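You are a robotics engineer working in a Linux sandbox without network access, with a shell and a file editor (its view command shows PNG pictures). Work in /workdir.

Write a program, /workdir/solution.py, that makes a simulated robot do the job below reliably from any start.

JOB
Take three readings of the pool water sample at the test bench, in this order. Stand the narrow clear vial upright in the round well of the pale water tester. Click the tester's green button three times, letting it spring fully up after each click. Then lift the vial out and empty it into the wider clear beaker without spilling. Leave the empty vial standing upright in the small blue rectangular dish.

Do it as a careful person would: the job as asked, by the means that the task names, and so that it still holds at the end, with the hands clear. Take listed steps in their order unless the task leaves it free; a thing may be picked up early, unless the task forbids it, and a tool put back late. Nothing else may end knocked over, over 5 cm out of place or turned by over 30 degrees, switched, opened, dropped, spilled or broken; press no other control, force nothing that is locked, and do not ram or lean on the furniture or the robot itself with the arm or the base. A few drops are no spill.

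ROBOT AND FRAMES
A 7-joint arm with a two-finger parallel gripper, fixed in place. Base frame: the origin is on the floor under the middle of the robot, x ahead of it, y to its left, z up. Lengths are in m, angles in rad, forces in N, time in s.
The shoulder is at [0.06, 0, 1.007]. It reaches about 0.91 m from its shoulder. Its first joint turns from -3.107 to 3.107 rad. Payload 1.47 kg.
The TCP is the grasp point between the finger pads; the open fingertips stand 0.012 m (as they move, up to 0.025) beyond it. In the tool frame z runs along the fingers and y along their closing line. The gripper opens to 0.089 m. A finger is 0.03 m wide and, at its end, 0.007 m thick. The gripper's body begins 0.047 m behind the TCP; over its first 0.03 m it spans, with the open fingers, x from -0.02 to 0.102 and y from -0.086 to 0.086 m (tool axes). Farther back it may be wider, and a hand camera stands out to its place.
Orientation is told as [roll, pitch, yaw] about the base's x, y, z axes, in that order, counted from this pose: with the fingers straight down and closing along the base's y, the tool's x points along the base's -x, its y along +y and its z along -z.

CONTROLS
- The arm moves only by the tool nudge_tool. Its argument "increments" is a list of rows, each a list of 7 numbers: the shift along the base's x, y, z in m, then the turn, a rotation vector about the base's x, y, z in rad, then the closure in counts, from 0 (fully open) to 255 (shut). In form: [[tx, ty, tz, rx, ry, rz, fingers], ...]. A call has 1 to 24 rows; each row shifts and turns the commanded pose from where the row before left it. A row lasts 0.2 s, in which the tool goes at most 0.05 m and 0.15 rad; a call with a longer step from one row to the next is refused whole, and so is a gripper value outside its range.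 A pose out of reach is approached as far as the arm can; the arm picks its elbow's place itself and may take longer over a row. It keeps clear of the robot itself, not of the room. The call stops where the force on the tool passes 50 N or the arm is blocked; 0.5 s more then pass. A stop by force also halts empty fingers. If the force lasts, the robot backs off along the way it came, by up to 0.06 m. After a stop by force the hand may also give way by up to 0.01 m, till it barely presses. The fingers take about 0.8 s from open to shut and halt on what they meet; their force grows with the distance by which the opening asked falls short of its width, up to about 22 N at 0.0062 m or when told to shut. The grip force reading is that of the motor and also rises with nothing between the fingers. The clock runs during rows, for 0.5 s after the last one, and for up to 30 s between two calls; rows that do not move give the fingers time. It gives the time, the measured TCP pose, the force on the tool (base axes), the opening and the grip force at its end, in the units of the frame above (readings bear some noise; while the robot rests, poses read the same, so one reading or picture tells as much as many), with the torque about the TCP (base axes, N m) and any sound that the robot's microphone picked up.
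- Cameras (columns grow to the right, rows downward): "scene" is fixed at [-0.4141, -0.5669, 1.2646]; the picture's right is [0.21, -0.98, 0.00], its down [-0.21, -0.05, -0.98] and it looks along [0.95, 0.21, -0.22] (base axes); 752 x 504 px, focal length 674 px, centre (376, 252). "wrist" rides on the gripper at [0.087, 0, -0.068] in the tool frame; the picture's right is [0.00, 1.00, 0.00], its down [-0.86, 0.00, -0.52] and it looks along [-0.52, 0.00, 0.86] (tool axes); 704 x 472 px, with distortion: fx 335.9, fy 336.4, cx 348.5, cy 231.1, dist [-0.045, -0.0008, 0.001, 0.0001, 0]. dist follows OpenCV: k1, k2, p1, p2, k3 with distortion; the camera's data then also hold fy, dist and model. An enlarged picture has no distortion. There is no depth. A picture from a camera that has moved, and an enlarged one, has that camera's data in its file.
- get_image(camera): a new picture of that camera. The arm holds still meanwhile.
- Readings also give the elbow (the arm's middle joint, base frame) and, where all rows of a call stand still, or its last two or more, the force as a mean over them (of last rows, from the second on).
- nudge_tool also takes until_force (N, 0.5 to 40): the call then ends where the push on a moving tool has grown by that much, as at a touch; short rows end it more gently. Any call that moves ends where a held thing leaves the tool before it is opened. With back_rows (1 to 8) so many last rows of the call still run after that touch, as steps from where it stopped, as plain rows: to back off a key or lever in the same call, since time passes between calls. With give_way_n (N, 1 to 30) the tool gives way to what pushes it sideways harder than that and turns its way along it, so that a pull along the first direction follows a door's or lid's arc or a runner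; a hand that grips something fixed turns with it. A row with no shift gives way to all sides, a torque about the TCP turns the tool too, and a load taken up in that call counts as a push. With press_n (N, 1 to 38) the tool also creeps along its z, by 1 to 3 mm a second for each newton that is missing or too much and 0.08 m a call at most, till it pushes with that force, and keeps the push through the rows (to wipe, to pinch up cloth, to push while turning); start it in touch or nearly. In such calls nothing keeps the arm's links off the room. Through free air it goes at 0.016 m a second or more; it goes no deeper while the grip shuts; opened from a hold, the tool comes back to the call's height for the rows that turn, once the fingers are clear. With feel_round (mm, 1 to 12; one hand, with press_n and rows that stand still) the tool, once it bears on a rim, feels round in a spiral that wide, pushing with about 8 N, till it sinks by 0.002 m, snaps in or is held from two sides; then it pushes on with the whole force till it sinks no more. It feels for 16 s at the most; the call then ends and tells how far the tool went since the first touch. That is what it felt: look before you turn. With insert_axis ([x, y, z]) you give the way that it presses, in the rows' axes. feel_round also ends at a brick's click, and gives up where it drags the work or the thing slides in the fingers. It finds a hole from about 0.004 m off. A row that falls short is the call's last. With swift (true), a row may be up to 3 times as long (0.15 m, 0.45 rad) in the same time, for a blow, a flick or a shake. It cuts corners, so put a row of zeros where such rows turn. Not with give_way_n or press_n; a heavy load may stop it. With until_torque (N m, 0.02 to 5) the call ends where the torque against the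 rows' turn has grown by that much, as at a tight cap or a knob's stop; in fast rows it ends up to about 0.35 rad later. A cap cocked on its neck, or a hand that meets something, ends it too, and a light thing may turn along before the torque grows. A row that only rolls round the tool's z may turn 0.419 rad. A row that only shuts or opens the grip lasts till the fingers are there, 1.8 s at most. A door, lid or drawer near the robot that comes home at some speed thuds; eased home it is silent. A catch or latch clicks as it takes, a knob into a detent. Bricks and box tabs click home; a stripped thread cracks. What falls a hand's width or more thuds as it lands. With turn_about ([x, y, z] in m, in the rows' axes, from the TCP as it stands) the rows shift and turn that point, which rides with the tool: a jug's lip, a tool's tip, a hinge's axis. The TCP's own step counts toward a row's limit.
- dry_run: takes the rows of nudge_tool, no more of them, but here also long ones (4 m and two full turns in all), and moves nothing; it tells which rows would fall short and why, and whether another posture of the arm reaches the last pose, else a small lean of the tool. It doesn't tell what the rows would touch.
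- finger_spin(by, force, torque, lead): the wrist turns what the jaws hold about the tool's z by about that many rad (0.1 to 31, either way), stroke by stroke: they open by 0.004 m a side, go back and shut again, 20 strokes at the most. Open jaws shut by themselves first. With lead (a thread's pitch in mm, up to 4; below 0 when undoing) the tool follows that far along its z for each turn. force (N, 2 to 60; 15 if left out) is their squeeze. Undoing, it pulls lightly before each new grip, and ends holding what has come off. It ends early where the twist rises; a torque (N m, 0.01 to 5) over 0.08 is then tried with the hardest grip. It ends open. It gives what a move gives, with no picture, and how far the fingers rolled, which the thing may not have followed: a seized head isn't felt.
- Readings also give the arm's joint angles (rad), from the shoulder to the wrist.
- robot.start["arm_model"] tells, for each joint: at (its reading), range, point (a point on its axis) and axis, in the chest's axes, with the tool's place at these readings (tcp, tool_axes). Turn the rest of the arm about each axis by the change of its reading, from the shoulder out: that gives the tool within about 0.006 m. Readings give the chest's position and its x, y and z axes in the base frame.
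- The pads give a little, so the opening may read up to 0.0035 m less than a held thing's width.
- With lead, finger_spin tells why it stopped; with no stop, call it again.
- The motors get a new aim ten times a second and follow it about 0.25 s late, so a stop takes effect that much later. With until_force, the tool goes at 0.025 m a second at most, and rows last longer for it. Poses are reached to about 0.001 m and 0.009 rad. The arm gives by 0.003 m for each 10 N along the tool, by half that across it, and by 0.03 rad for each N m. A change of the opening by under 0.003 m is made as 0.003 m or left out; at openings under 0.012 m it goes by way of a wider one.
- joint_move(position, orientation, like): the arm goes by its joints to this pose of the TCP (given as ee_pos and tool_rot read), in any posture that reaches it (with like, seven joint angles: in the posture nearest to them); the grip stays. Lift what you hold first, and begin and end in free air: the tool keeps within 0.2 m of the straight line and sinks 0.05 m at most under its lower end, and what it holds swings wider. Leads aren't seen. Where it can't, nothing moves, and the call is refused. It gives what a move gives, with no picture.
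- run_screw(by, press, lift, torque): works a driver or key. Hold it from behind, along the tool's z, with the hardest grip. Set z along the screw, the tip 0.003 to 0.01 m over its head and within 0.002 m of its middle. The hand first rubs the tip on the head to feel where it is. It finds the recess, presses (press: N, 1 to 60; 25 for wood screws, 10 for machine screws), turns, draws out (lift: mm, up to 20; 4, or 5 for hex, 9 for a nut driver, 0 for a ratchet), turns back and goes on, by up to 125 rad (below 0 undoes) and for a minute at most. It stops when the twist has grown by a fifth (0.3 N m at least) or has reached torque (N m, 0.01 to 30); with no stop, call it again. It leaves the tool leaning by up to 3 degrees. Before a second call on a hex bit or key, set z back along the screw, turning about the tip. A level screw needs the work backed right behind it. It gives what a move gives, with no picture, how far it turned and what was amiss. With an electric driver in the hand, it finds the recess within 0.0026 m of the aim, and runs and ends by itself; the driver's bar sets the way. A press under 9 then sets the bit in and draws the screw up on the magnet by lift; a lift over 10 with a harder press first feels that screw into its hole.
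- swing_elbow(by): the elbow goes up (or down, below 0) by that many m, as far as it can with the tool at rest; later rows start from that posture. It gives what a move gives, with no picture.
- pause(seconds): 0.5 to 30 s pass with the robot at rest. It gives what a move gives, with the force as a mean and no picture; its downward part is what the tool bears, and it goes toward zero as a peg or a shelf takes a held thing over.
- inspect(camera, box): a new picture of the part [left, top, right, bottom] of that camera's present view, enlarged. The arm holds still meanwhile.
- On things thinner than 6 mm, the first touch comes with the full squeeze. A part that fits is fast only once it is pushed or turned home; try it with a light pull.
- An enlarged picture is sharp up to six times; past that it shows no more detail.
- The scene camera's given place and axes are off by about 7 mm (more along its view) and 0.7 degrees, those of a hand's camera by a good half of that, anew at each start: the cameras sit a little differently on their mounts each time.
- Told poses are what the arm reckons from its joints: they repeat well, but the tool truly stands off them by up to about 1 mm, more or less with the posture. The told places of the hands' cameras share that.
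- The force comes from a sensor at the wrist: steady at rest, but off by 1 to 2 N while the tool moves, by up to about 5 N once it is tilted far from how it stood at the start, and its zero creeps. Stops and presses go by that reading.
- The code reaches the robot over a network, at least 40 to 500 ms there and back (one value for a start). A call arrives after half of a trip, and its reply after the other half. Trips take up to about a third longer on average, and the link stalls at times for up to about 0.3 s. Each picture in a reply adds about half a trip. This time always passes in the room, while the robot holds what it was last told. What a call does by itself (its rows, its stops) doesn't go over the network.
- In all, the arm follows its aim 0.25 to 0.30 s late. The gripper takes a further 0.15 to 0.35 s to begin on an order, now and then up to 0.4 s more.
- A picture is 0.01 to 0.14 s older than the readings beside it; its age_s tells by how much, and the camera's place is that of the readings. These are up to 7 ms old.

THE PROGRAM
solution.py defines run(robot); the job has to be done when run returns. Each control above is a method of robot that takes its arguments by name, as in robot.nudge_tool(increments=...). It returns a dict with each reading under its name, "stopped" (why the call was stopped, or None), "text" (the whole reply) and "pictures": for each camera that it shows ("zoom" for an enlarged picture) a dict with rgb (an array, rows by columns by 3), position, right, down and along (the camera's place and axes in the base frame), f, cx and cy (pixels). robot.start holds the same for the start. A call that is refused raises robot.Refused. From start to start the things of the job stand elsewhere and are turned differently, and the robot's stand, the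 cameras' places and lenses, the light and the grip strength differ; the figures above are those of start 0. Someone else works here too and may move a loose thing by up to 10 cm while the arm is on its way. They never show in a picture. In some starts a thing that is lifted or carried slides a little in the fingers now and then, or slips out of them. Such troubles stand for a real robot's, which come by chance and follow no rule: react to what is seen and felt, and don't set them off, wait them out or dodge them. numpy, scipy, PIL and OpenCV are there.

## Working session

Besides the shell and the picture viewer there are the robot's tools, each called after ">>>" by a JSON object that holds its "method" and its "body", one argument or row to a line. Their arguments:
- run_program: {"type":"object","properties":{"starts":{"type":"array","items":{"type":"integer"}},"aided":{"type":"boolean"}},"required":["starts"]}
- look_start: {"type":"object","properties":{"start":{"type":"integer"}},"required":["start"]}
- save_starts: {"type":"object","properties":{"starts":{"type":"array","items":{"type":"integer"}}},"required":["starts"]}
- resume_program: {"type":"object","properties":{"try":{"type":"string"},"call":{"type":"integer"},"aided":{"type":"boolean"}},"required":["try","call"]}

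Start 0 reads:
time_s: 0.0
ee_pos: [0.2998, -0.2513, 1.2884]
tool_rot: [0.0, 0.0, 0.004]
force: [0.0, 0.0, 0.0]
ft_torque: [0.0, 0.0, 0.0]
opening: 0.0888
grip_force: 0.0
joint angles: [-0.272, -0.175, -0.424, 1.23, -0.082, 2.068, 2.409]
elbow: [0.05, -0.02, 1.3043]
chest position: [0.0001, -0.0001, 1.0071]
chest axes: [[1.0, 0.0, 0.0], [0.0, 1.0, 0.0], [0.0, 0.0, 1.0]]
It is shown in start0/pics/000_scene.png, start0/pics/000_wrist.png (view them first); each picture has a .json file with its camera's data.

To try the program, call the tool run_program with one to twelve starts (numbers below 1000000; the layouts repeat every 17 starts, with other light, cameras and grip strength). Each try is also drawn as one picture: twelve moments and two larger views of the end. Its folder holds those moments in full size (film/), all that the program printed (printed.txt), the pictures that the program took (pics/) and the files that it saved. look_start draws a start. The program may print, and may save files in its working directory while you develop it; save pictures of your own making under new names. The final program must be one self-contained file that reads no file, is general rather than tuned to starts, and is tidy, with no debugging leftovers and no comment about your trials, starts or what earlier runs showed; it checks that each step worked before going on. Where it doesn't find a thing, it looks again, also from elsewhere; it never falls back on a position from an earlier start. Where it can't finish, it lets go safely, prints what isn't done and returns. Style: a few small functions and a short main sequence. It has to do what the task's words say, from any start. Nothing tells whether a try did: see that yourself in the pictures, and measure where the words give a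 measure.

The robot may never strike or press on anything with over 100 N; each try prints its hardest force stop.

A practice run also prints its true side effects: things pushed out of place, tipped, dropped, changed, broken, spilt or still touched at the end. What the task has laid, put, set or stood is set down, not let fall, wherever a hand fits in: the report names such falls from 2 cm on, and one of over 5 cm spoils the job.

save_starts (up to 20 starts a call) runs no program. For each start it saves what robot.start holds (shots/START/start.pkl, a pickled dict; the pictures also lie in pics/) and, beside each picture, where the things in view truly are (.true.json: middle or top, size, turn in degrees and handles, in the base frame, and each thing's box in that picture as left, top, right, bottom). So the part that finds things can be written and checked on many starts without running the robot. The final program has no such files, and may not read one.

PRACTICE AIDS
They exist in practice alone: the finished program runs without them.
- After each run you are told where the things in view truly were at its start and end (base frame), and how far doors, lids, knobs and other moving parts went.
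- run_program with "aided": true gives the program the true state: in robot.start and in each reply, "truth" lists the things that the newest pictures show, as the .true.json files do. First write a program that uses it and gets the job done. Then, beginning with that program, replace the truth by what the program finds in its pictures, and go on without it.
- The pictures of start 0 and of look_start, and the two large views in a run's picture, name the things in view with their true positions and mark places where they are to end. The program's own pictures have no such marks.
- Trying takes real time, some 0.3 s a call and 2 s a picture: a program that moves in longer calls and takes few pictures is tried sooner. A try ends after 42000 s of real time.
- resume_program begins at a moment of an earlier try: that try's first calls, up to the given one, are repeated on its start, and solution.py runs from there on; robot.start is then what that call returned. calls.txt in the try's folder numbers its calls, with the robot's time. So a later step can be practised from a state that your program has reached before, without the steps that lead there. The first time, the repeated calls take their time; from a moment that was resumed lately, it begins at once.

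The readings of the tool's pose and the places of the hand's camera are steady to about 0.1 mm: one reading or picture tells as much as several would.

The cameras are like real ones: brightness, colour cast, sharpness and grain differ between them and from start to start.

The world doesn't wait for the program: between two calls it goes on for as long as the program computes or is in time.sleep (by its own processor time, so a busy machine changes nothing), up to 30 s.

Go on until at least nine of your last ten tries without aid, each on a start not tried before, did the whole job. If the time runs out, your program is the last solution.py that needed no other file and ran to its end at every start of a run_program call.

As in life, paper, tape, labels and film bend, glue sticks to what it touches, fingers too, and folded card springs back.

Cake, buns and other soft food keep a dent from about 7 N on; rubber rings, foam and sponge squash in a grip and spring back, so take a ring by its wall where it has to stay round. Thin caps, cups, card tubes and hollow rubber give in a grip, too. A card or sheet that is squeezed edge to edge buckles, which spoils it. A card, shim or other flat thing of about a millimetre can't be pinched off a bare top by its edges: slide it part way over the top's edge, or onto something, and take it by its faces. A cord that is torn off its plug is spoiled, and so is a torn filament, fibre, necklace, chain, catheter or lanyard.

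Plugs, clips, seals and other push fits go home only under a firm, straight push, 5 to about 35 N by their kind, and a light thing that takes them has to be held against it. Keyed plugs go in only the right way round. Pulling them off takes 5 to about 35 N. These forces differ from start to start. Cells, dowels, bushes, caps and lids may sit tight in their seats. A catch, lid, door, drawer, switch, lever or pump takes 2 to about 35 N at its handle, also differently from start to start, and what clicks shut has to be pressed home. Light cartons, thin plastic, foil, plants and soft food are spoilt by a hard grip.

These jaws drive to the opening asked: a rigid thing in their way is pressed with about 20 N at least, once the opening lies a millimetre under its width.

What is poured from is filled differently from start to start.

View /workdir/start0/pics/000_scene.png

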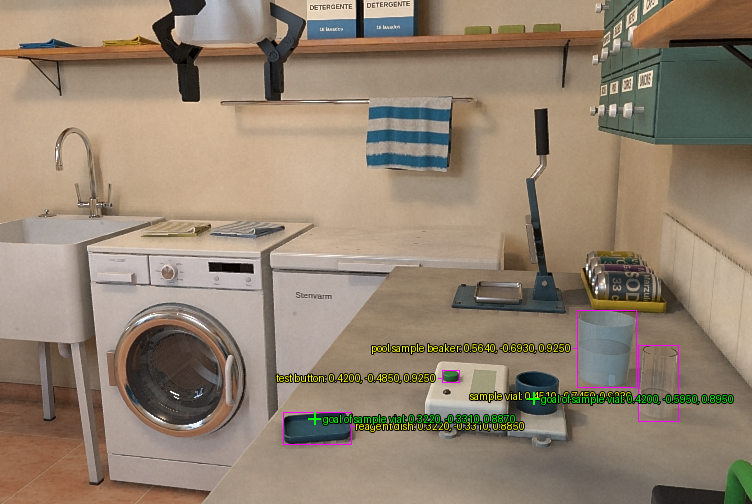

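View /workdir/start0/pics/000_wrist.png

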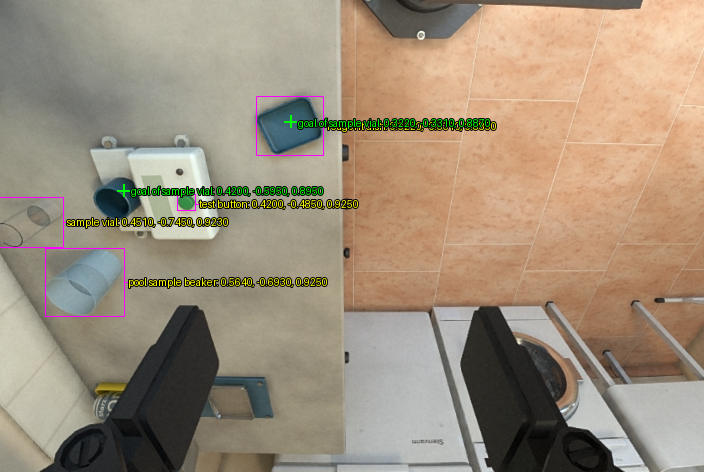

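```bash
cd /workdir; ls -laR . | head -50; cat start0/pics/*.json; nproc; python -V; pip list 2>/dev/null
```

```text
.:
total 16
drwxr-xr-x  4 agent agent 4096 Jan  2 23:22 .
drwxr-xr-x 22 root  root  4096 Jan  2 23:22 ..
drwxr-xr-x  2 agent agent 4096 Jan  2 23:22 pics
drwxr-xr-x  3 agent agent 4096 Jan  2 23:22 start0

./pics:
total 8
drwxr-xr-x 2 agent agent 4096 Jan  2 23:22 .
drwxr-xr-x 4 agent agent 4096 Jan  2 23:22 ..

./start0:
total 12
drwxr-xr-x 3 agent agent 4096 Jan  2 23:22 .
drwxr-xr-x 4 agent agent 4096 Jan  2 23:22 ..
drwxr-xr-x 2 agent agent 4096 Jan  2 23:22 pics

./start0/pics:
total 996
drwxr-xr-x 2 agent agent   4096 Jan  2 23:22 .
drwxr-xr-x 3 agent agent   4096 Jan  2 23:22 ..
-rw-r--r-- 1 agent agent    200 Jan  1  1970 000_scene.json
-rw-r--r-- 1 agent agent 541036 Jan  1  1970 000_scene.png
-rw-r--r-- 1 agent agent    274 Jan  1  1970 000_wrist.json
-rw-r--r-- 1 agent agent 455440 Jan  1  1970 000_wrist.png
{"position": [-0.4141, -0.5669, 1.2646], "right": [0.2103, -0.9776, 0.0], "down": [-0.2102, -0.0452, -0.9766], "along": [0.9548, 0.2054, -0.2151], "f": 674.3, "cx": 376.0, "cy": 252.0, "age_s": 0.027}{"position": [0.2135, -0.2521, 1.3561], "right": [-0.0049, 1.0, -0.0002], "down": [0.8564, 0.0044, 0.5164], "along": [0.5164, 0.0024, -0.8564], "f": 335.9, "cx": 348.5, "cy": 231.1, "fy": 336.4, "dist": [-0.045, -0.0008, 0.001, 0.0001, 0], "model": "radial", "age_s": 0.043}2
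Python 3.13.15
```

>>> {"method": "save_starts", "body": {
  "starts": [0,1,2,3,4,5,6,7,8,9,10,11,12,13,14,15,16]
}}

```text
shots/0: start.pkl, pics/000_scene.true.json, pics/000_wrist.true.json
shots/1: start.pkl, pics/000_scene.true.json, pics/000_wrist.true.json
shots/2: start.pkl, pics/000_scene.true.json, pics/000_wrist.true.json
shots/3: start.pkl, pics/000_scene.true.json, pics/000_wrist.true.json
shots/4: start.pkl, pics/000_scene.true.json, pics/000_wrist.true.json
shots/5: start.pkl, pics/000_scene.true.json, pics/000_wrist.true.json
shots/6: start.pkl, pics/000_scene.true.json, pics/000_wrist.true.json
shots/7: start.pkl, pics/000_scene.true.json, pics/000_wrist.true.json
shots/8: start.pkl, pics/000_scene.true.json, pics/000_wrist.true.json
shots/9: start.pkl, pics/000_scene.true.json, pics/000_wrist.true.json
shots/10: start.pkl, pics/000_scene.true.json, pics/000_wrist.true.json
shots/11: start.pkl, pics/000_scene.true.json, pics/000_wrist.true.json
shots/12: start.pkl, pics/000_scene.true.json, pics/000_wrist.true.json
shots/13: start.pkl, pics/000_scene.true.json, pics/000_wrist.true.json
shots/14: start.pkl, pics/000_scene.true.json, pics/000_wrist.true.json
shots/15: start.pkl, pics/000_scene.true.json, pics/000_wrist.true.json
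shots/16: start.pkl, pics/000_scene.true.json, pics/000_wrist.true.json
```

```bash
cd /workdir; ls -R shots/0; cat shots/0/pics/*.true.json; python -c "
import pickle
d=pickle.load(open('shots/0/start.pkl','rb'))
for k,v in d.items():
    if k!='pictures': print(k,v)
for k,v in d['pictures'].items(): print(k,{a:(b if a!='rgb' else b.shape) for a,b in v.items()})
import cv2,scipy,numpy; print(cv2.__version__,scipy.__version__,numpy.__version__)
"; python -c "import matplotlib"; free -g
```

```text
shots/0:
pics
start.pkl

shots/0/pics:
000_scene.json
000_scene.png
000_scene.true.json
000_wrist.json
000_wrist.png
000_wrist.true.json
{"time_s": 0.0, "things": [{"name": "sample vial", "centre": [0.451, -0.745, 0.923], "size": [0.041, 0.04, 0.085], "yaw": 180.0, "tilt": 0, "foot_top_z": [0.88, 0.965], "box": [638, 345, 678, 421]}, {"name": "water tester's well", "top": [0.42, -0.595, 0.895], "size": [0.048, 0.048], "yaw": 180.0}, {"name": "test button", "centre": [0.42, -0.485, 0.925], "handles": [[0.42, -0.485, 0.929]], "moves": "slides", "axis": [0.0, 0.0, -1.0], "now": -0.0, "shut_open": [0.0, 0.004], "box": [442, 370, 459, 382]}, {"name": "pool sample beaker", "centre": [0.564, -0.693, 0.925], "size": [0.08, 0.076, 0.09], "yaw": 118.0, "tilt": 0, "foot_top_z": [0.88, 0.97], "box": [577, 310, 636, 387]}, {"name": "reagent dish", "centre": [0.322, -0.331, 0.885], "size": [0.08, 0.06, 0.01], "yaw": -69.0, "tilt": 0, "foot_top_z": [0.88, 0.89], "box": [283, 412, 351, 444]}]}{"time_s": 0.0, "things": [{"name": "sample vial", "centre": [0.451, -0.745, 0.923], "size": [0.041, 0.04, 0.085], "yaw": 180.0, "tilt": 0, "foot_top_z": [0.88, 0.965], "box": [-6, 197, 63, 247]}, {"name": "water tester's well", "top": [0.42, -0.595, 0.895], "size": [0.048, 0.048], "yaw": 180.0}, {"name":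 "test button", "centre": [0.42, -0.485, 0.925], "handles": [[0.42, -0.485, 0.929]], "moves": "slides", "axis": [0.0, 0.0, -1.0], "now": -0.0, "shut_open": [0.0, 0.004], "box": [177, 194, 195, 210]}, {"name": "pool sample beaker", "centre": [0.564, -0.693, 0.925], "size": [0.08, 0.076, 0.09], "yaw": 118.0, "tilt": 0, "foot_top_z": [0.88, 0.97], "box": [45, 248, 124, 316]}, {"name": "reagent dish", "centre": [0.322, -0.331, 0.885], "size": [0.08, 0.06, 0.01], "yaw": -69.0, "tilt": 0, "foot_top_z": [0.88, 0.89], "box": [256, 96, 323, 155]}]}stopped None
text time_s: 0.0
ee_pos: [0.2998, -0.2513, 1.2884]
tool_rot: [0.0, 0.0, 0.004]
force: [0.0, 0.0, 0.0]
ft_torque: [0.0, 0.0, 0.0]
opening: 0.0888
grip_force: 0.0
joint angles: [-0.272, -0.175, -0.424, 1.23, -0.082, 2.068, 2.409]
elbow: [0.05, -0.02, 1.3043]
chest position: [0.0001, -0.0001, 1.0071]
chest axes: [[1.0, 0.0, 0.0], [0.0, 1.0, 0.0], [0.0, 0.0, 1.0]]
time_s 0.0
ee_pos [0.2998, -0.2513, 1.2884]
tool_rot [0.0, 0.0, 0.004]
force [0.0, 0.0, 0.0]
ft_torque [0.0, 0.0, 0.0]
opening 0.0888
grip_force 0.0
joint angles [-0.272, -0.175, -0.424, 1.23, -0.082, 2.068, 2.409]
elbow [0.05, -0.02, 1.3043]
chest position [0.0001, -0.0001, 1.0071]
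chest axes [[1.0, 0.0, 0.0], [0.0, 1.0, 0.0], [0.0, 0.0, 1.0]]
arm_model {'at': [-0.27192, -0.17488, -0.42499, 1.23116, -0.08151, 2.06839, 2.40786], 'range': [[-3.05433, 3.05433], [-2.02458, 2.05949], [-3.05433, 3.05433], [-0.05236, 3.15905], [-3.05433, 3.05433], [-1.65806, 3.10669], [-3.05433, 3.05433]], 'point': [[0.06, 0.0, 0.0], [0.06, 0.0, 0.0], [0.0109, 0.0137, 0.2885], [0.0505, -0.0198, 0.2969], [0.243, -0.2006, 0.5282], [0.243, -0.2006, 0.5282], [0.2997, -0.2513, 0.4313]], 'axis': [[0.0, 0.0, 1.0], [0.2685, 0.9633, 0.0], [-0.1675, 0.0467, 0.9848], [0.6357, 0.7686, 0.0717], [0.6547, -0.586, 0.4774], [0.6669, 0.7452, 0.0002], [0.0003, 0.0, -1.0]], 'slides': [False, False, False, False, False, False, False], 'tcp': [0.2997, -0.2513, 0.2815], 'tool_axes': [[-1.0, -0.0038, -0.0003], [-0.0038, 1.0, 0.0], [0.0003, 0.0, -1.0]]}
scene {'position': array([-0.4141, -0.5669,  1.2646]), 'right': array([ 0.2103, -0.9776,  0.    ]), 'down': array([-0.2102, -0.0452, -0.9766]), 'along': array([ 0.9548,  0.2054, -0.2151]), 'f': 674.3, 'cx': 376.0, 'cy': 252.0, 'age_s': 0.027, 'rgb': (504, 752, 3)}
wrist {'position': array([ 0.2135, -0.2521,  1.3561]), 'right': array([-4.9e-03,  1.0e+00, -2.0e-04]), 'down': array([0.8564, 0.0044, 0.5164]), 'along': array([ 0.5164,  0.0024, -0.8564]), 'f': 335.9, 'cx': 348.5, 'cy': 231.1, 'fy': 336.4, 'dist': array([-0.045 , -0.0008,  0.001 ,  0.0001,  0.    ]), 'model': 'radial', 'age_s': 0.043, 'rgb': (472, 704, 3)}
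4.12.0 1.16.1 2.3.5
               total        used        free      shared  buff/cache   available
Mem:               3           0           3           0           0           3
Swap:              0           0           0Traceback (most recent call last):
  File "<string>", line 1, in <module>
    import matplotlib
ModuleNotFoundError: No module named 'matplotlib'
```

```bash
cd /workdir; cat > dump.py <<'E'
import pickle,json,sys,numpy as np
np.set_printoptions(precision=3,suppress=True)
for s in map(int,sys.argv[1:]):
    d=pickle.load(open(f'shots/{s}/start.pkl','rb'))
    sc=d['pictures']['scene'];w=d['pictures']['wrist']
    print('==',s,d['ee_pos'],d['tool_rot'],'chest',d['chest position'],'scene',sc['position'],sc['along'],sc['f'],sc['rgb'].shape,sc.get('dist'),'wrist',w['f'],w['rgb'].shape,w.get('model'), w['position']-d['ee_pos'],w['along'])
    T={}
    for c in('scene','wrist'):
        for t in json.load(open(f'shots/{s}/pics/000_{c}.true.json'))['things']:
            T.setdefault(t['name'],t).setdefault('in',[]).append(c[0])
    for n,t in T.items(): print('   ',n,t.get('centre',t.get('top')),t.get('size'),t.get('yaw'),t.get('foot_top_z'),t.get('handles',''),t.get('shut_open',''),t['in'])
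E
python dump.py $(seq 0 16)
cat > mont.py <<'E'
import sys,cv2,numpy as np
def mont(ims,cols,w=None):
    H=max(i.shape[0] for i in ims);W=max(i.shape[1] for i in ims)
    rows=(len(ims)+cols-1)//cols
    o=np.zeros((rows*H,cols*W,3),np.uint8)
    for k,i in enumerate(ims): o[k//cols*H:k//cols*H+i.shape[0],k%cols*W:k%cols*W+i.shape[1]]=i
    if w: o=cv2.resize(o,(w,int(o.shape[0]*w/o.shape[1])),interpolation=cv2.INTER_AREA)
    return o
if __name__=='__main__':
    cv2.imwrite(sys.argv[1],mont([cv2.imread(f) for f in sys.argv[3:]],int(sys.argv[2])))
E
mkdir -p v
python mont.py v/s1.png 3 shots/{1,2,3,4,5,6,7,8,9}/pics/000_scene.png
python mont.py v/s2.png 3 shots/{10,11,12,13,14,15,16,0}/pics/000_scene.png
python mont.py v/w1.png 3 shots/{1,2,3,4,5,6,7,8,9}/pics/000_wrist.png
python mont.py v/w2.png 3 shots/{10,11,12,13,14,15,16,0}/pics/000_wrist.png
```

```text
== 0 [0.2998, -0.2513, 1.2884] [0.0, 0.0, 0.004] chest [0.0001, -0.0001, 1.0071] scene [-0.414 -0.567  1.265] [ 0.955  0.205 -0.215] 674.3 (504, 752, 3) None wrist 335.9 (472, 704, 3) radial [-0.086 -0.001  0.068] [ 0.516  0.002 -0.856]
    sample vial [0.451, -0.745, 0.923] [0.041, 0.04, 0.085] 180.0 [0.88, 0.965]   ['s', 'w']
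    water tester's well [0.42, -0.595, 0.895] [0.048, 0.048] 180.0 None   ['s', 'w']
    test button [0.42, -0.485, 0.925] None None None [[0.42, -0.485, 0.929]] [0.0, 0.004] ['s', 'w']
    pool sample beaker [0.564, -0.693, 0.925] [0.08, 0.076, 0.09] 118.0 [0.88, 0.97]   ['s', 'w']
    reagent dish [0.322, -0.331, 0.885] [0.08, 0.06, 0.01] -69.0 [0.88, 0.89]   ['s', 'w']
== 1 [0.2995, -0.1143, 1.3123] [-0.002, 0.0, 0.003] chest [-0.0, -0.0, 1.007] scene [-0.085 -1.111  1.283] [ 0.471  0.82  -0.324] 544.6 (504, 752, 3) None wrist 335.9 (472, 704, 3) radial [-0.086 -0.001  0.067] [ 0.517  0.002 -0.856]
    sample vial [0.567, -0.447, 0.923] [0.041, 0.04, 0.085] -137.0 [0.88, 0.965]   ['s', 'w']
    water tester's well [0.435, -0.406, 0.895] [0.048, 0.048] -135.0 None   ['s', 'w']
    test button [0.357, -0.329, 0.925] None None None [[0.357, -0.329, 0.929]] [0.0, 0.004] ['s', 'w']
    pool sample beaker [0.697, -0.243, 0.925] [0.08, 0.076, 0.09] -131.0 [0.88, 0.97]   ['s', 'w']
    reagent dish [0.244, -0.711, 0.885] [0.08, 0.06, 0.01] -86.0 [0.88, 0.89]   ['s', 'w']
== 2 [0.0336, 0.39, 1.2208] [0.0, 0.0, 0.0] chest [-0.0001, -0.0, 1.0071] scene [ 0.826 -0.222  1.35 ] [-0.694  0.609 -0.384] 612.2 (504, 752, 3) None wrist 335.9 (472, 704, 3) radial [-0.086 -0.     0.068] [ 0.518  0.    -0.855]
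    sample vial [0.238, 0.278, 0.923] [0.041, 0.04, 0.085] 152.0 [0.88, 0.965]   ['s', 'w']
    water tester's well [0.477, 0.435, 0.895] [0.048, 0.048] -45.0 None   ['s', 'w']
    test button [0.4, 0.357, 0.925] None None None [[0.4, 0.357, 0.929]] [0.0, 0.004] ['s', 'w']
    pool sample beaker [0.393, 0.561, 0.925] [0.08, 0.076, 0.09] 151.0 [0.88, 0.97]   ['s', 'w']
    reagent dish [0.407, 0.165, 0.885] [0.08, 0.06, 0.01] 19.0 [0.88, 0.89]   ['s', 'w']
== 3 [0.146, 0.3953, 1.2208] [-0.002, 0.0, 0.0] chest [-0.0, -0.0, 1.007] scene [-0.375  0.889  1.294] [ 0.843 -0.467 -0.266] 692.4 (504, 752, 3) None wrist 335.9 (472, 704, 3) radial [-0.086 -0.     0.067] [ 0.518 -0.    -0.855]
    sample vial [0.287, 0.585, 0.923] [0.041, 0.04, 0.085] -7.0 [0.88, 0.965]   ['s', 'w']
    water tester's well [0.477, 0.435, 0.895] [0.048, 0.048] -45.0 None   ['s', 'w']
    test button [0.4, 0.357, 0.925] None None None [[0.4, 0.357, 0.929]] [0.0, 0.004] ['s', 'w']
    pool sample beaker [0.26, 0.752, 0.925] [0.08, 0.076, 0.09] -108.0 [0.88, 0.97]   ['s', 'w']
    reagent dish [0.75, 0.415, 0.885] [0.08, 0.06, 0.01] 165.0 [0.88, 0.89]   ['s', 'w']
== 4 [0.3051, 0.0973, 1.3185] [0.0, 0.0, 0.002] chest [-0.0002, 0.0001, 1.0069] scene [-0.158  0.936  1.303] [ 0.601 -0.762 -0.241] 627.2 (504, 752, 3) None wrist 335.9 (472, 704, 3) radial [-0.086 -0.001  0.068] [ 0.517  0.002 -0.856]
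    sample vial [0.215, 0.344, 0.923] [0.041, 0.04, 0.085] -14.0 [0.88, 0.965]   ['s', 'w']
    water tester's well [0.619, 0.293, 0.895] [0.048, 0.048] -45.0 None   ['s', 'w']
    test button [0.541, 0.216, 0.925] None None None [[0.541, 0.216, 0.929]] [0.0, 0.004] ['s', 'w']
    pool sample beaker [0.654, 0.494, 0.925] [0.08, 0.076, 0.09] -75.0 [0.88, 0.97]   ['s', 'w']
    reagent dish [0.386, 0.116, 0.885] [0.08, 0.06, 0.01] 178.0 [0.88, 0.89]   ['s', 'w']
== 5 [0.2377, 0.3112, 1.2625] [0.0, 0.0, -0.001] chest [0.0, -0.0, 1.0072] scene [-0.443  0.605  1.429] [ 0.91  -0.117 -0.398] 692.4 (504, 752, 3) None wrist 335.9 (472, 704, 3) radial [-0.086 -0.     0.067] [ 0.519  0.001 -0.855]
    sample vial [0.288, 0.791, 0.923] [0.041, 0.04, 0.085] -11.0 [0.88, 0.965]   ['s', 'w']
    water tester's well [0.336, 0.576, 0.895] [0.048, 0.048] -45.0 None   ['s', 'w']
    test button [0.258, 0.499, 0.925] None None None [[0.258, 0.499, 0.929]] [0.0, 0.004] ['s', 'w']
    pool sample beaker [0.414, 0.646, 0.925] [0.08, 0.076, 0.09] -34.0 [0.88, 0.97]   ['s', 'w']
    reagent dish [0.622, 0.615, 0.885] [0.08, 0.06, 0.01] -37.0 [0.88, 0.89]   ['s', 'w']
== 6 [0.2173, -0.3258, 1.2211] [0.0, 0.0, 0.0] chest [-0.0, 0.0001, 1.007] scene [ 1.197 -0.492  1.39 ] [-0.918 -0.072 -0.391] 659.4 (504, 752, 3) None wrist 335.9 (472, 704, 3) radial [-0.086 -0.001  0.067] [ 0.517  0.001 -0.856]
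    sample vial [0.563, -0.592, 0.923] [0.041, 0.04, 0.085] 177.0 [0.88, 0.965]   ['s', 'w']
    water tester's well [0.32, -0.795, 0.895] [0.048, 0.048] 180.0 None   ['s', 'w']
    test button [0.32, -0.685, 0.925] None None None [[0.32, -0.685, 0.929]] [0.0, 0.004] ['s', 'w']
    pool sample beaker [0.656, -0.58, 0.925] [0.08, 0.076, 0.09] -147.0 [0.88, 0.97]   ['s', 'w']
    reagent dish [0.323, -0.514, 0.885] [0.08, 0.06, 0.01] 134.0 [0.88, 0.89]   ['s', 'w']
== 7 [0.3023, 0.1062, 1.306] [0.0, 0.0, 0.0] chest [-0.0002, 0.0, 1.0071] scene [-0.187 -0.786  1.349] [ 0.637  0.73  -0.25 ] 692.4 (504, 752, 3) None wrist 335.9 (472, 704, 3) radial [-0.087 -0.     0.067] [ 0.516 -0.001 -0.856]
    sample vial [0.784, 0.249, 0.923] [0.041, 0.04, 0.085] 62.0 [0.88, 0.965]   ['s', 'w']
    water tester's well [0.718, -0.123, 0.895] [0.048, 0.048] -135.0 None   ['s', 'w']
    test button [0.64, -0.046, 0.925] None None None [[0.64, -0.046, 0.929]] [0.0, 0.004] ['s', 'w']
    pool sample beaker [0.65, 0.059, 0.925] [0.08, 0.076, 0.09] 66.0 [0.88, 0.97]   ['s', 'w']
    reagent dish [0.489, -0.075, 0.885] [0.08, 0.06, 0.01] 87.0 [0.88, 0.89]   ['s', 'w']
== 8 [0.1577, 0.4049, 1.2209] [0.0, 0.0, 0.0] chest [-0.0001, 0.0, 1.0071] scene [-0.623  0.441  1.241] [ 0.976  0.078 -0.204] 692.4 (504, 752, 3) None wrist 335.9 (472, 704, 3) radial [-0.086 -0.     0.067] [ 0.518  0.    -0.856]
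    sample vial [-0.009, 0.546, 0.923] [0.041, 0.04, 0.085] -45.0 [0.88, 0.965]   ['s', 'w']
    water tester's well [0.18, 0.595, 0.895] [0.048, 0.048] 0.0 None   ['s', 'w']
    test button [0.18, 0.485, 0.925] None None None [[0.18, 0.485, 0.929]] [0.0, 0.004] ['s', 'w']
    pool sample beaker [0.07, 0.772, 0.925] [0.08, 0.076, 0.09] -161.0 [0.88, 0.97]   ['s', 'w']
    reagent dish [0.46, 0.388, 0.885] [0.08, 0.06, 0.01] 73.0 [0.88, 0.89]   ['s', 'w']
    unions drawer [0.02, 0.797, 1.264] None None None [[0.02, 0.707, 1.262]] [0.0, 0.121] ['s', 'w']
    caps drawer [0.02, 0.797, 1.364] None None None [[0.02, 0.707, 1.362]] [0.0, 0.121] ['s', 'w']
== 9 [0.2009, 0.2496, 1.2869] [0.0, 0.0, 0.0] chest [0.0002, -0.0, 1.007] scene [ 1.358 -0.318  1.254] [-0.868  0.421 -0.262] 613.4 (504, 752, 3) None wrist 335.9 (472, 704, 3) radial [-0.086 -0.     0.068] [ 0.517  0.    -0.856]
    sample vial [0.542, 0.115, 0.923] [0.041, 0.04, 0.085] -5.0 [0.88, 0.965]   ['s', 'w']
    water tester's well [0.76, 0.223, 0.895] [0.048, 0.048] -45.0 None   ['s', 'w']
    test button [0.682, 0.145, 0.925] None None None [[0.682, 0.145, 0.929]] [0.0, 0.004] ['s', 'w']
    pool sample beaker [0.498, 0.214, 0.925] [0.08, 0.076, 0.09] 31.0 [0.88, 0.97]   ['s', 'w']
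    reagent dish [0.8, -0.142, 0.885] [0.08, 0.06, 0.01] 149.0 [0.88, 0.89]   ['s', 'w']
== 10 [0.276, 0.3714, 1.2208] [0.0, 0.0, -0.002] chest [0.0001, 0.0001, 1.007] scene [ 0.718 -0.637  1.32 ] [-0.126  0.94  -0.318] 673.6 (504, 752, 3) None wrist 335.9 (472, 704, 3) radial [-0.086 -0.     0.068] [ 0.517 -0.003 -0.856]
    sample vial [0.728, 0.363, 0.923] [0.041, 0.04, 0.085] -92.0 [0.88, 0.965]   ['s', 'w']
    water tester's well [0.689, 0.152, 0.895] [0.048, 0.048] -45.0 None   ['s', 'w']
    test button [0.612, 0.074, 0.925] None None None [[0.612, 0.074, 0.929]] [0.0, 0.004] ['s', 'w']
    pool sample beaker [0.516, 0.474, 0.925] [0.08, 0.076, 0.09] 90.0 [0.88, 0.97]   ['s', 'w']
    reagent dish [0.887, 0.061, 0.885] [0.08, 0.06, 0.01] 153.0 [0.88, 0.89]   ['s', 'w']
    can press lever [0.311, 0.537, 1.072] None None None [[0.314, 0.54, 1.223], [0.314, 0.54, 1.223], [0.314, 0.54, 1.223]] [0.0, 80.0] ['s', 'w']
    pins drawer [0.493, 0.634, 1.264] None None None [[0.429, 0.571, 1.262]] [0.0, 0.121] ['s', 'w']
    corks drawer [0.606, 0.521, 1.264] None None None [[0.542, 0.457, 1.262]] [0.0, 0.121] ['s', 'w']
    bulbs drawer [0.493, 0.634, 1.364] None None None [[0.429, 0.571, 1.362]] [0.0, 0.121] ['s', 'w']
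    keys drawer [0.606, 0.521, 1.364] None None None [[0.542, 0.457, 1.362]] [0.0, 0.121] ['s', 'w']
    wicks drawer [0.38, 0.747, 1.264] None None None [[0.316, 0.684, 1.262]] [0.0, 0.121] ['s', 'w']
    drippers drawer [0.38, 0.747, 1.364] None None None [[0.316, 0.684, 1.362]] [0.0, 0.121] ['s', 'w']
    unions drawer [0.719, 0.408, 1.264] None None None [[0.656, 0.344, 1.262]] [0.0, 0.121] ['s', 'w']
== 11 [0.1876, 0.2599, 1.3019] [0.0, 0.0, 0.0] chest [0.0, -0.0, 1.0071] scene [0.342 0.926 1.407] [ 0.155 -0.908 -0.389] 692.4 (504, 752, 3) None wrist 335.9 (472, 704, 3) radial [-0.086 -0.001  0.068] [ 0.516  0.    -0.857]
    sample vial [0.56, 0.347, 0.923] [0.041, 0.04, 0.085] 110.0 [0.88, 0.965]   ['s', 'w']
    water tester's well [0.595, 0.12, 0.895] [0.048, 0.048] -90.0 None   ['s', 'w']
    test button [0.485, 0.12, 0.925] None None None [[0.485, 0.12, 0.929]] [0.0, 0.004] ['s', 'w']
    pool sample beaker [0.718, 0.225, 0.925] [0.08, 0.076, 0.09] 1.0 [0.88, 0.97]   ['s', 'w']
    reagent dish [0.411, 0.125, 0.885] [0.08, 0.06, 0.01] -130.0 [0.88, 0.89]   ['s', 'w']
== 12 [0.2042, 0.2983, 1.3063] [0.0, 0.002, 0.0] chest [0.0001, -0.0, 1.0071] scene [-0.672  1.333  1.461] [ 0.754 -0.584 -0.301] 692.4 (504, 752, 3) None wrist 335.9 (472, 704, 3) radial [-0.086 -0.     0.068] [ 0.516  0.    -0.856]
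    sample vial [0.164, 0.747, 0.923] [0.041, 0.04, 0.085] 8.0 [0.88, 0.965]   ['s', 'w']
    water tester's well [0.336, 0.647, 0.895] [0.048, 0.048] -45.0 None   ['s', 'w']
    test button [0.258, 0.569, 0.925] None None None [[0.258, 0.569, 0.929]] [0.0, 0.004] ['s', 'w']
    pool sample beaker [0.192, 0.865, 0.925] [0.08, 0.076, 0.09] 8.0 [0.88, 0.97]   ['s', 'w']
    reagent dish [0.404, 0.697, 0.885] [0.08, 0.06, 0.01] 173.0 [0.88, 0.89]   ['s', 'w']
== 13 [-0.0048, -0.3206, 1.2942] [0.0, 0.0, 0.002] chest [0.0, -0.0002, 1.007] scene [0.552 0.316 1.366] [-0.258 -0.899 -0.353] 627.4 (504, 752, 3) None wrist 335.9 (472, 704, 3) radial [-0.086 -0.001  0.068] [ 0.517  0.003 -0.856]
    sample vial [0.667, -0.354, 0.923] [0.041, 0.04, 0.085] -135.0 [0.88, 0.965]   ['s', 'w']
    water tester's well [0.364, -0.548, 0.895] [0.048, 0.048] -135.0 None   ['s', 'w']
    test button [0.287, -0.47, 0.925] None None None [[0.287, -0.47, 0.929]] [0.0, 0.004] ['s', 'w']
    pool sample beaker [0.579, -0.629, 0.925] [0.08, 0.076, 0.09] 98.0 [0.88, 0.97]   ['s', 'w']
    reagent dish [0.085, -0.816, 0.885] [0.08, 0.06, 0.01] -124.0 [0.88, 0.89]   ['s', 'w']
== 14 [0.3189, 0.0296, 1.3035] [0.0, -0.002, 0.0] chest [0.0003, 0.0001, 1.007] scene [-0.498  0.48   1.298] [ 0.958 -0.116 -0.263] 692.4 (504, 752, 3) None wrist 335.9 (472, 704, 3) radial [-0.086 -0.001  0.068] [ 0.518 -0.    -0.856]
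    sample vial [0.163, 0.553, 0.923] [0.041, 0.04, 0.085] 179.0 [0.88, 0.965]   ['s', 'w']
    water tester's well [0.477, 0.435, 0.895] [0.048, 0.048] -45.0 None   ['s', 'w']
    test button [0.4, 0.357, 0.925] None None None [[0.4, 0.357, 0.929]] [0.0, 0.004] ['s', 'w']
    pool sample beaker [0.39, 0.691, 0.925] [0.08, 0.076, 0.09] 144.0 [0.88, 0.97]   ['s', 'w']
    reagent dish [0.557, 0.291, 0.885] [0.08, 0.06, 0.01] 37.0 [0.88, 0.89]   ['s', 'w']
== 15 [0.1288, 0.3385, 1.2488] [0.0, 0.0, 0.0] chest [0.0001, 0.0001, 1.007] scene [ 0.656 -0.441  1.252] [-0.436  0.875 -0.21 ] 692.4 (504, 752, 3) None wrist 335.9 (472, 704, 3) radial [-0.086 -0.     0.068] [ 0.518 -0.001 -0.856]
    sample vial [0.426, 0.256, 0.923] [0.041, 0.04, 0.085] 36.0 [0.88, 0.965]   ['s', 'w']
    water tester's well [0.595, 0.32, 0.895] [0.048, 0.048] -90.0 None   ['s', 'w']
    test button [0.485, 0.32, 0.925] None None None [[0.485, 0.32, 0.929]] [0.0, 0.004] ['s', 'w']
    pool sample beaker [0.357, 0.53, 0.925] [0.08, 0.076, 0.09] 148.0 [0.88, 0.97]   ['s', 'w']
    reagent dish [0.316, 0.182, 0.885] [0.08, 0.06, 0.01] -116.0 [0.88, 0.89]   ['s', 'w']
== 16 [-0.0318, 0.3903, 1.221] [0.0, 0.0, 0.0] chest [0.0, -0.0, 1.0071] scene [0.747 0.14  1.329] [-0.786  0.513 -0.344] 642.3 (504, 752, 3) None wrist 335.9 (472, 704, 3) radial [-0.086 -0.001  0.068] [ 0.518  0.    -0.855]
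    sample vial [0.143, 0.546, 0.923] [0.041, 0.04, 0.085] 59.0 [0.88, 0.965]   ['s', 'w']
    water tester's well [0.336, 0.718, 0.895] [0.048, 0.048] -45.0 None   ['s', 'w']
    test button [0.258, 0.64, 0.925] None None None [[0.258, 0.64, 0.929]] [0.0, 0.004] ['s', 'w']
    pool sample beaker [0.089, 0.782, 0.925] [0.08, 0.076, 0.09] 15.0 [0.88, 0.97]   ['s', 'w']
    reagent dish [0.261, 0.484, 0.885] [0.08, 0.06, 0.01] -123.0 [0.88, 0.89]   ['s', 'w']
```

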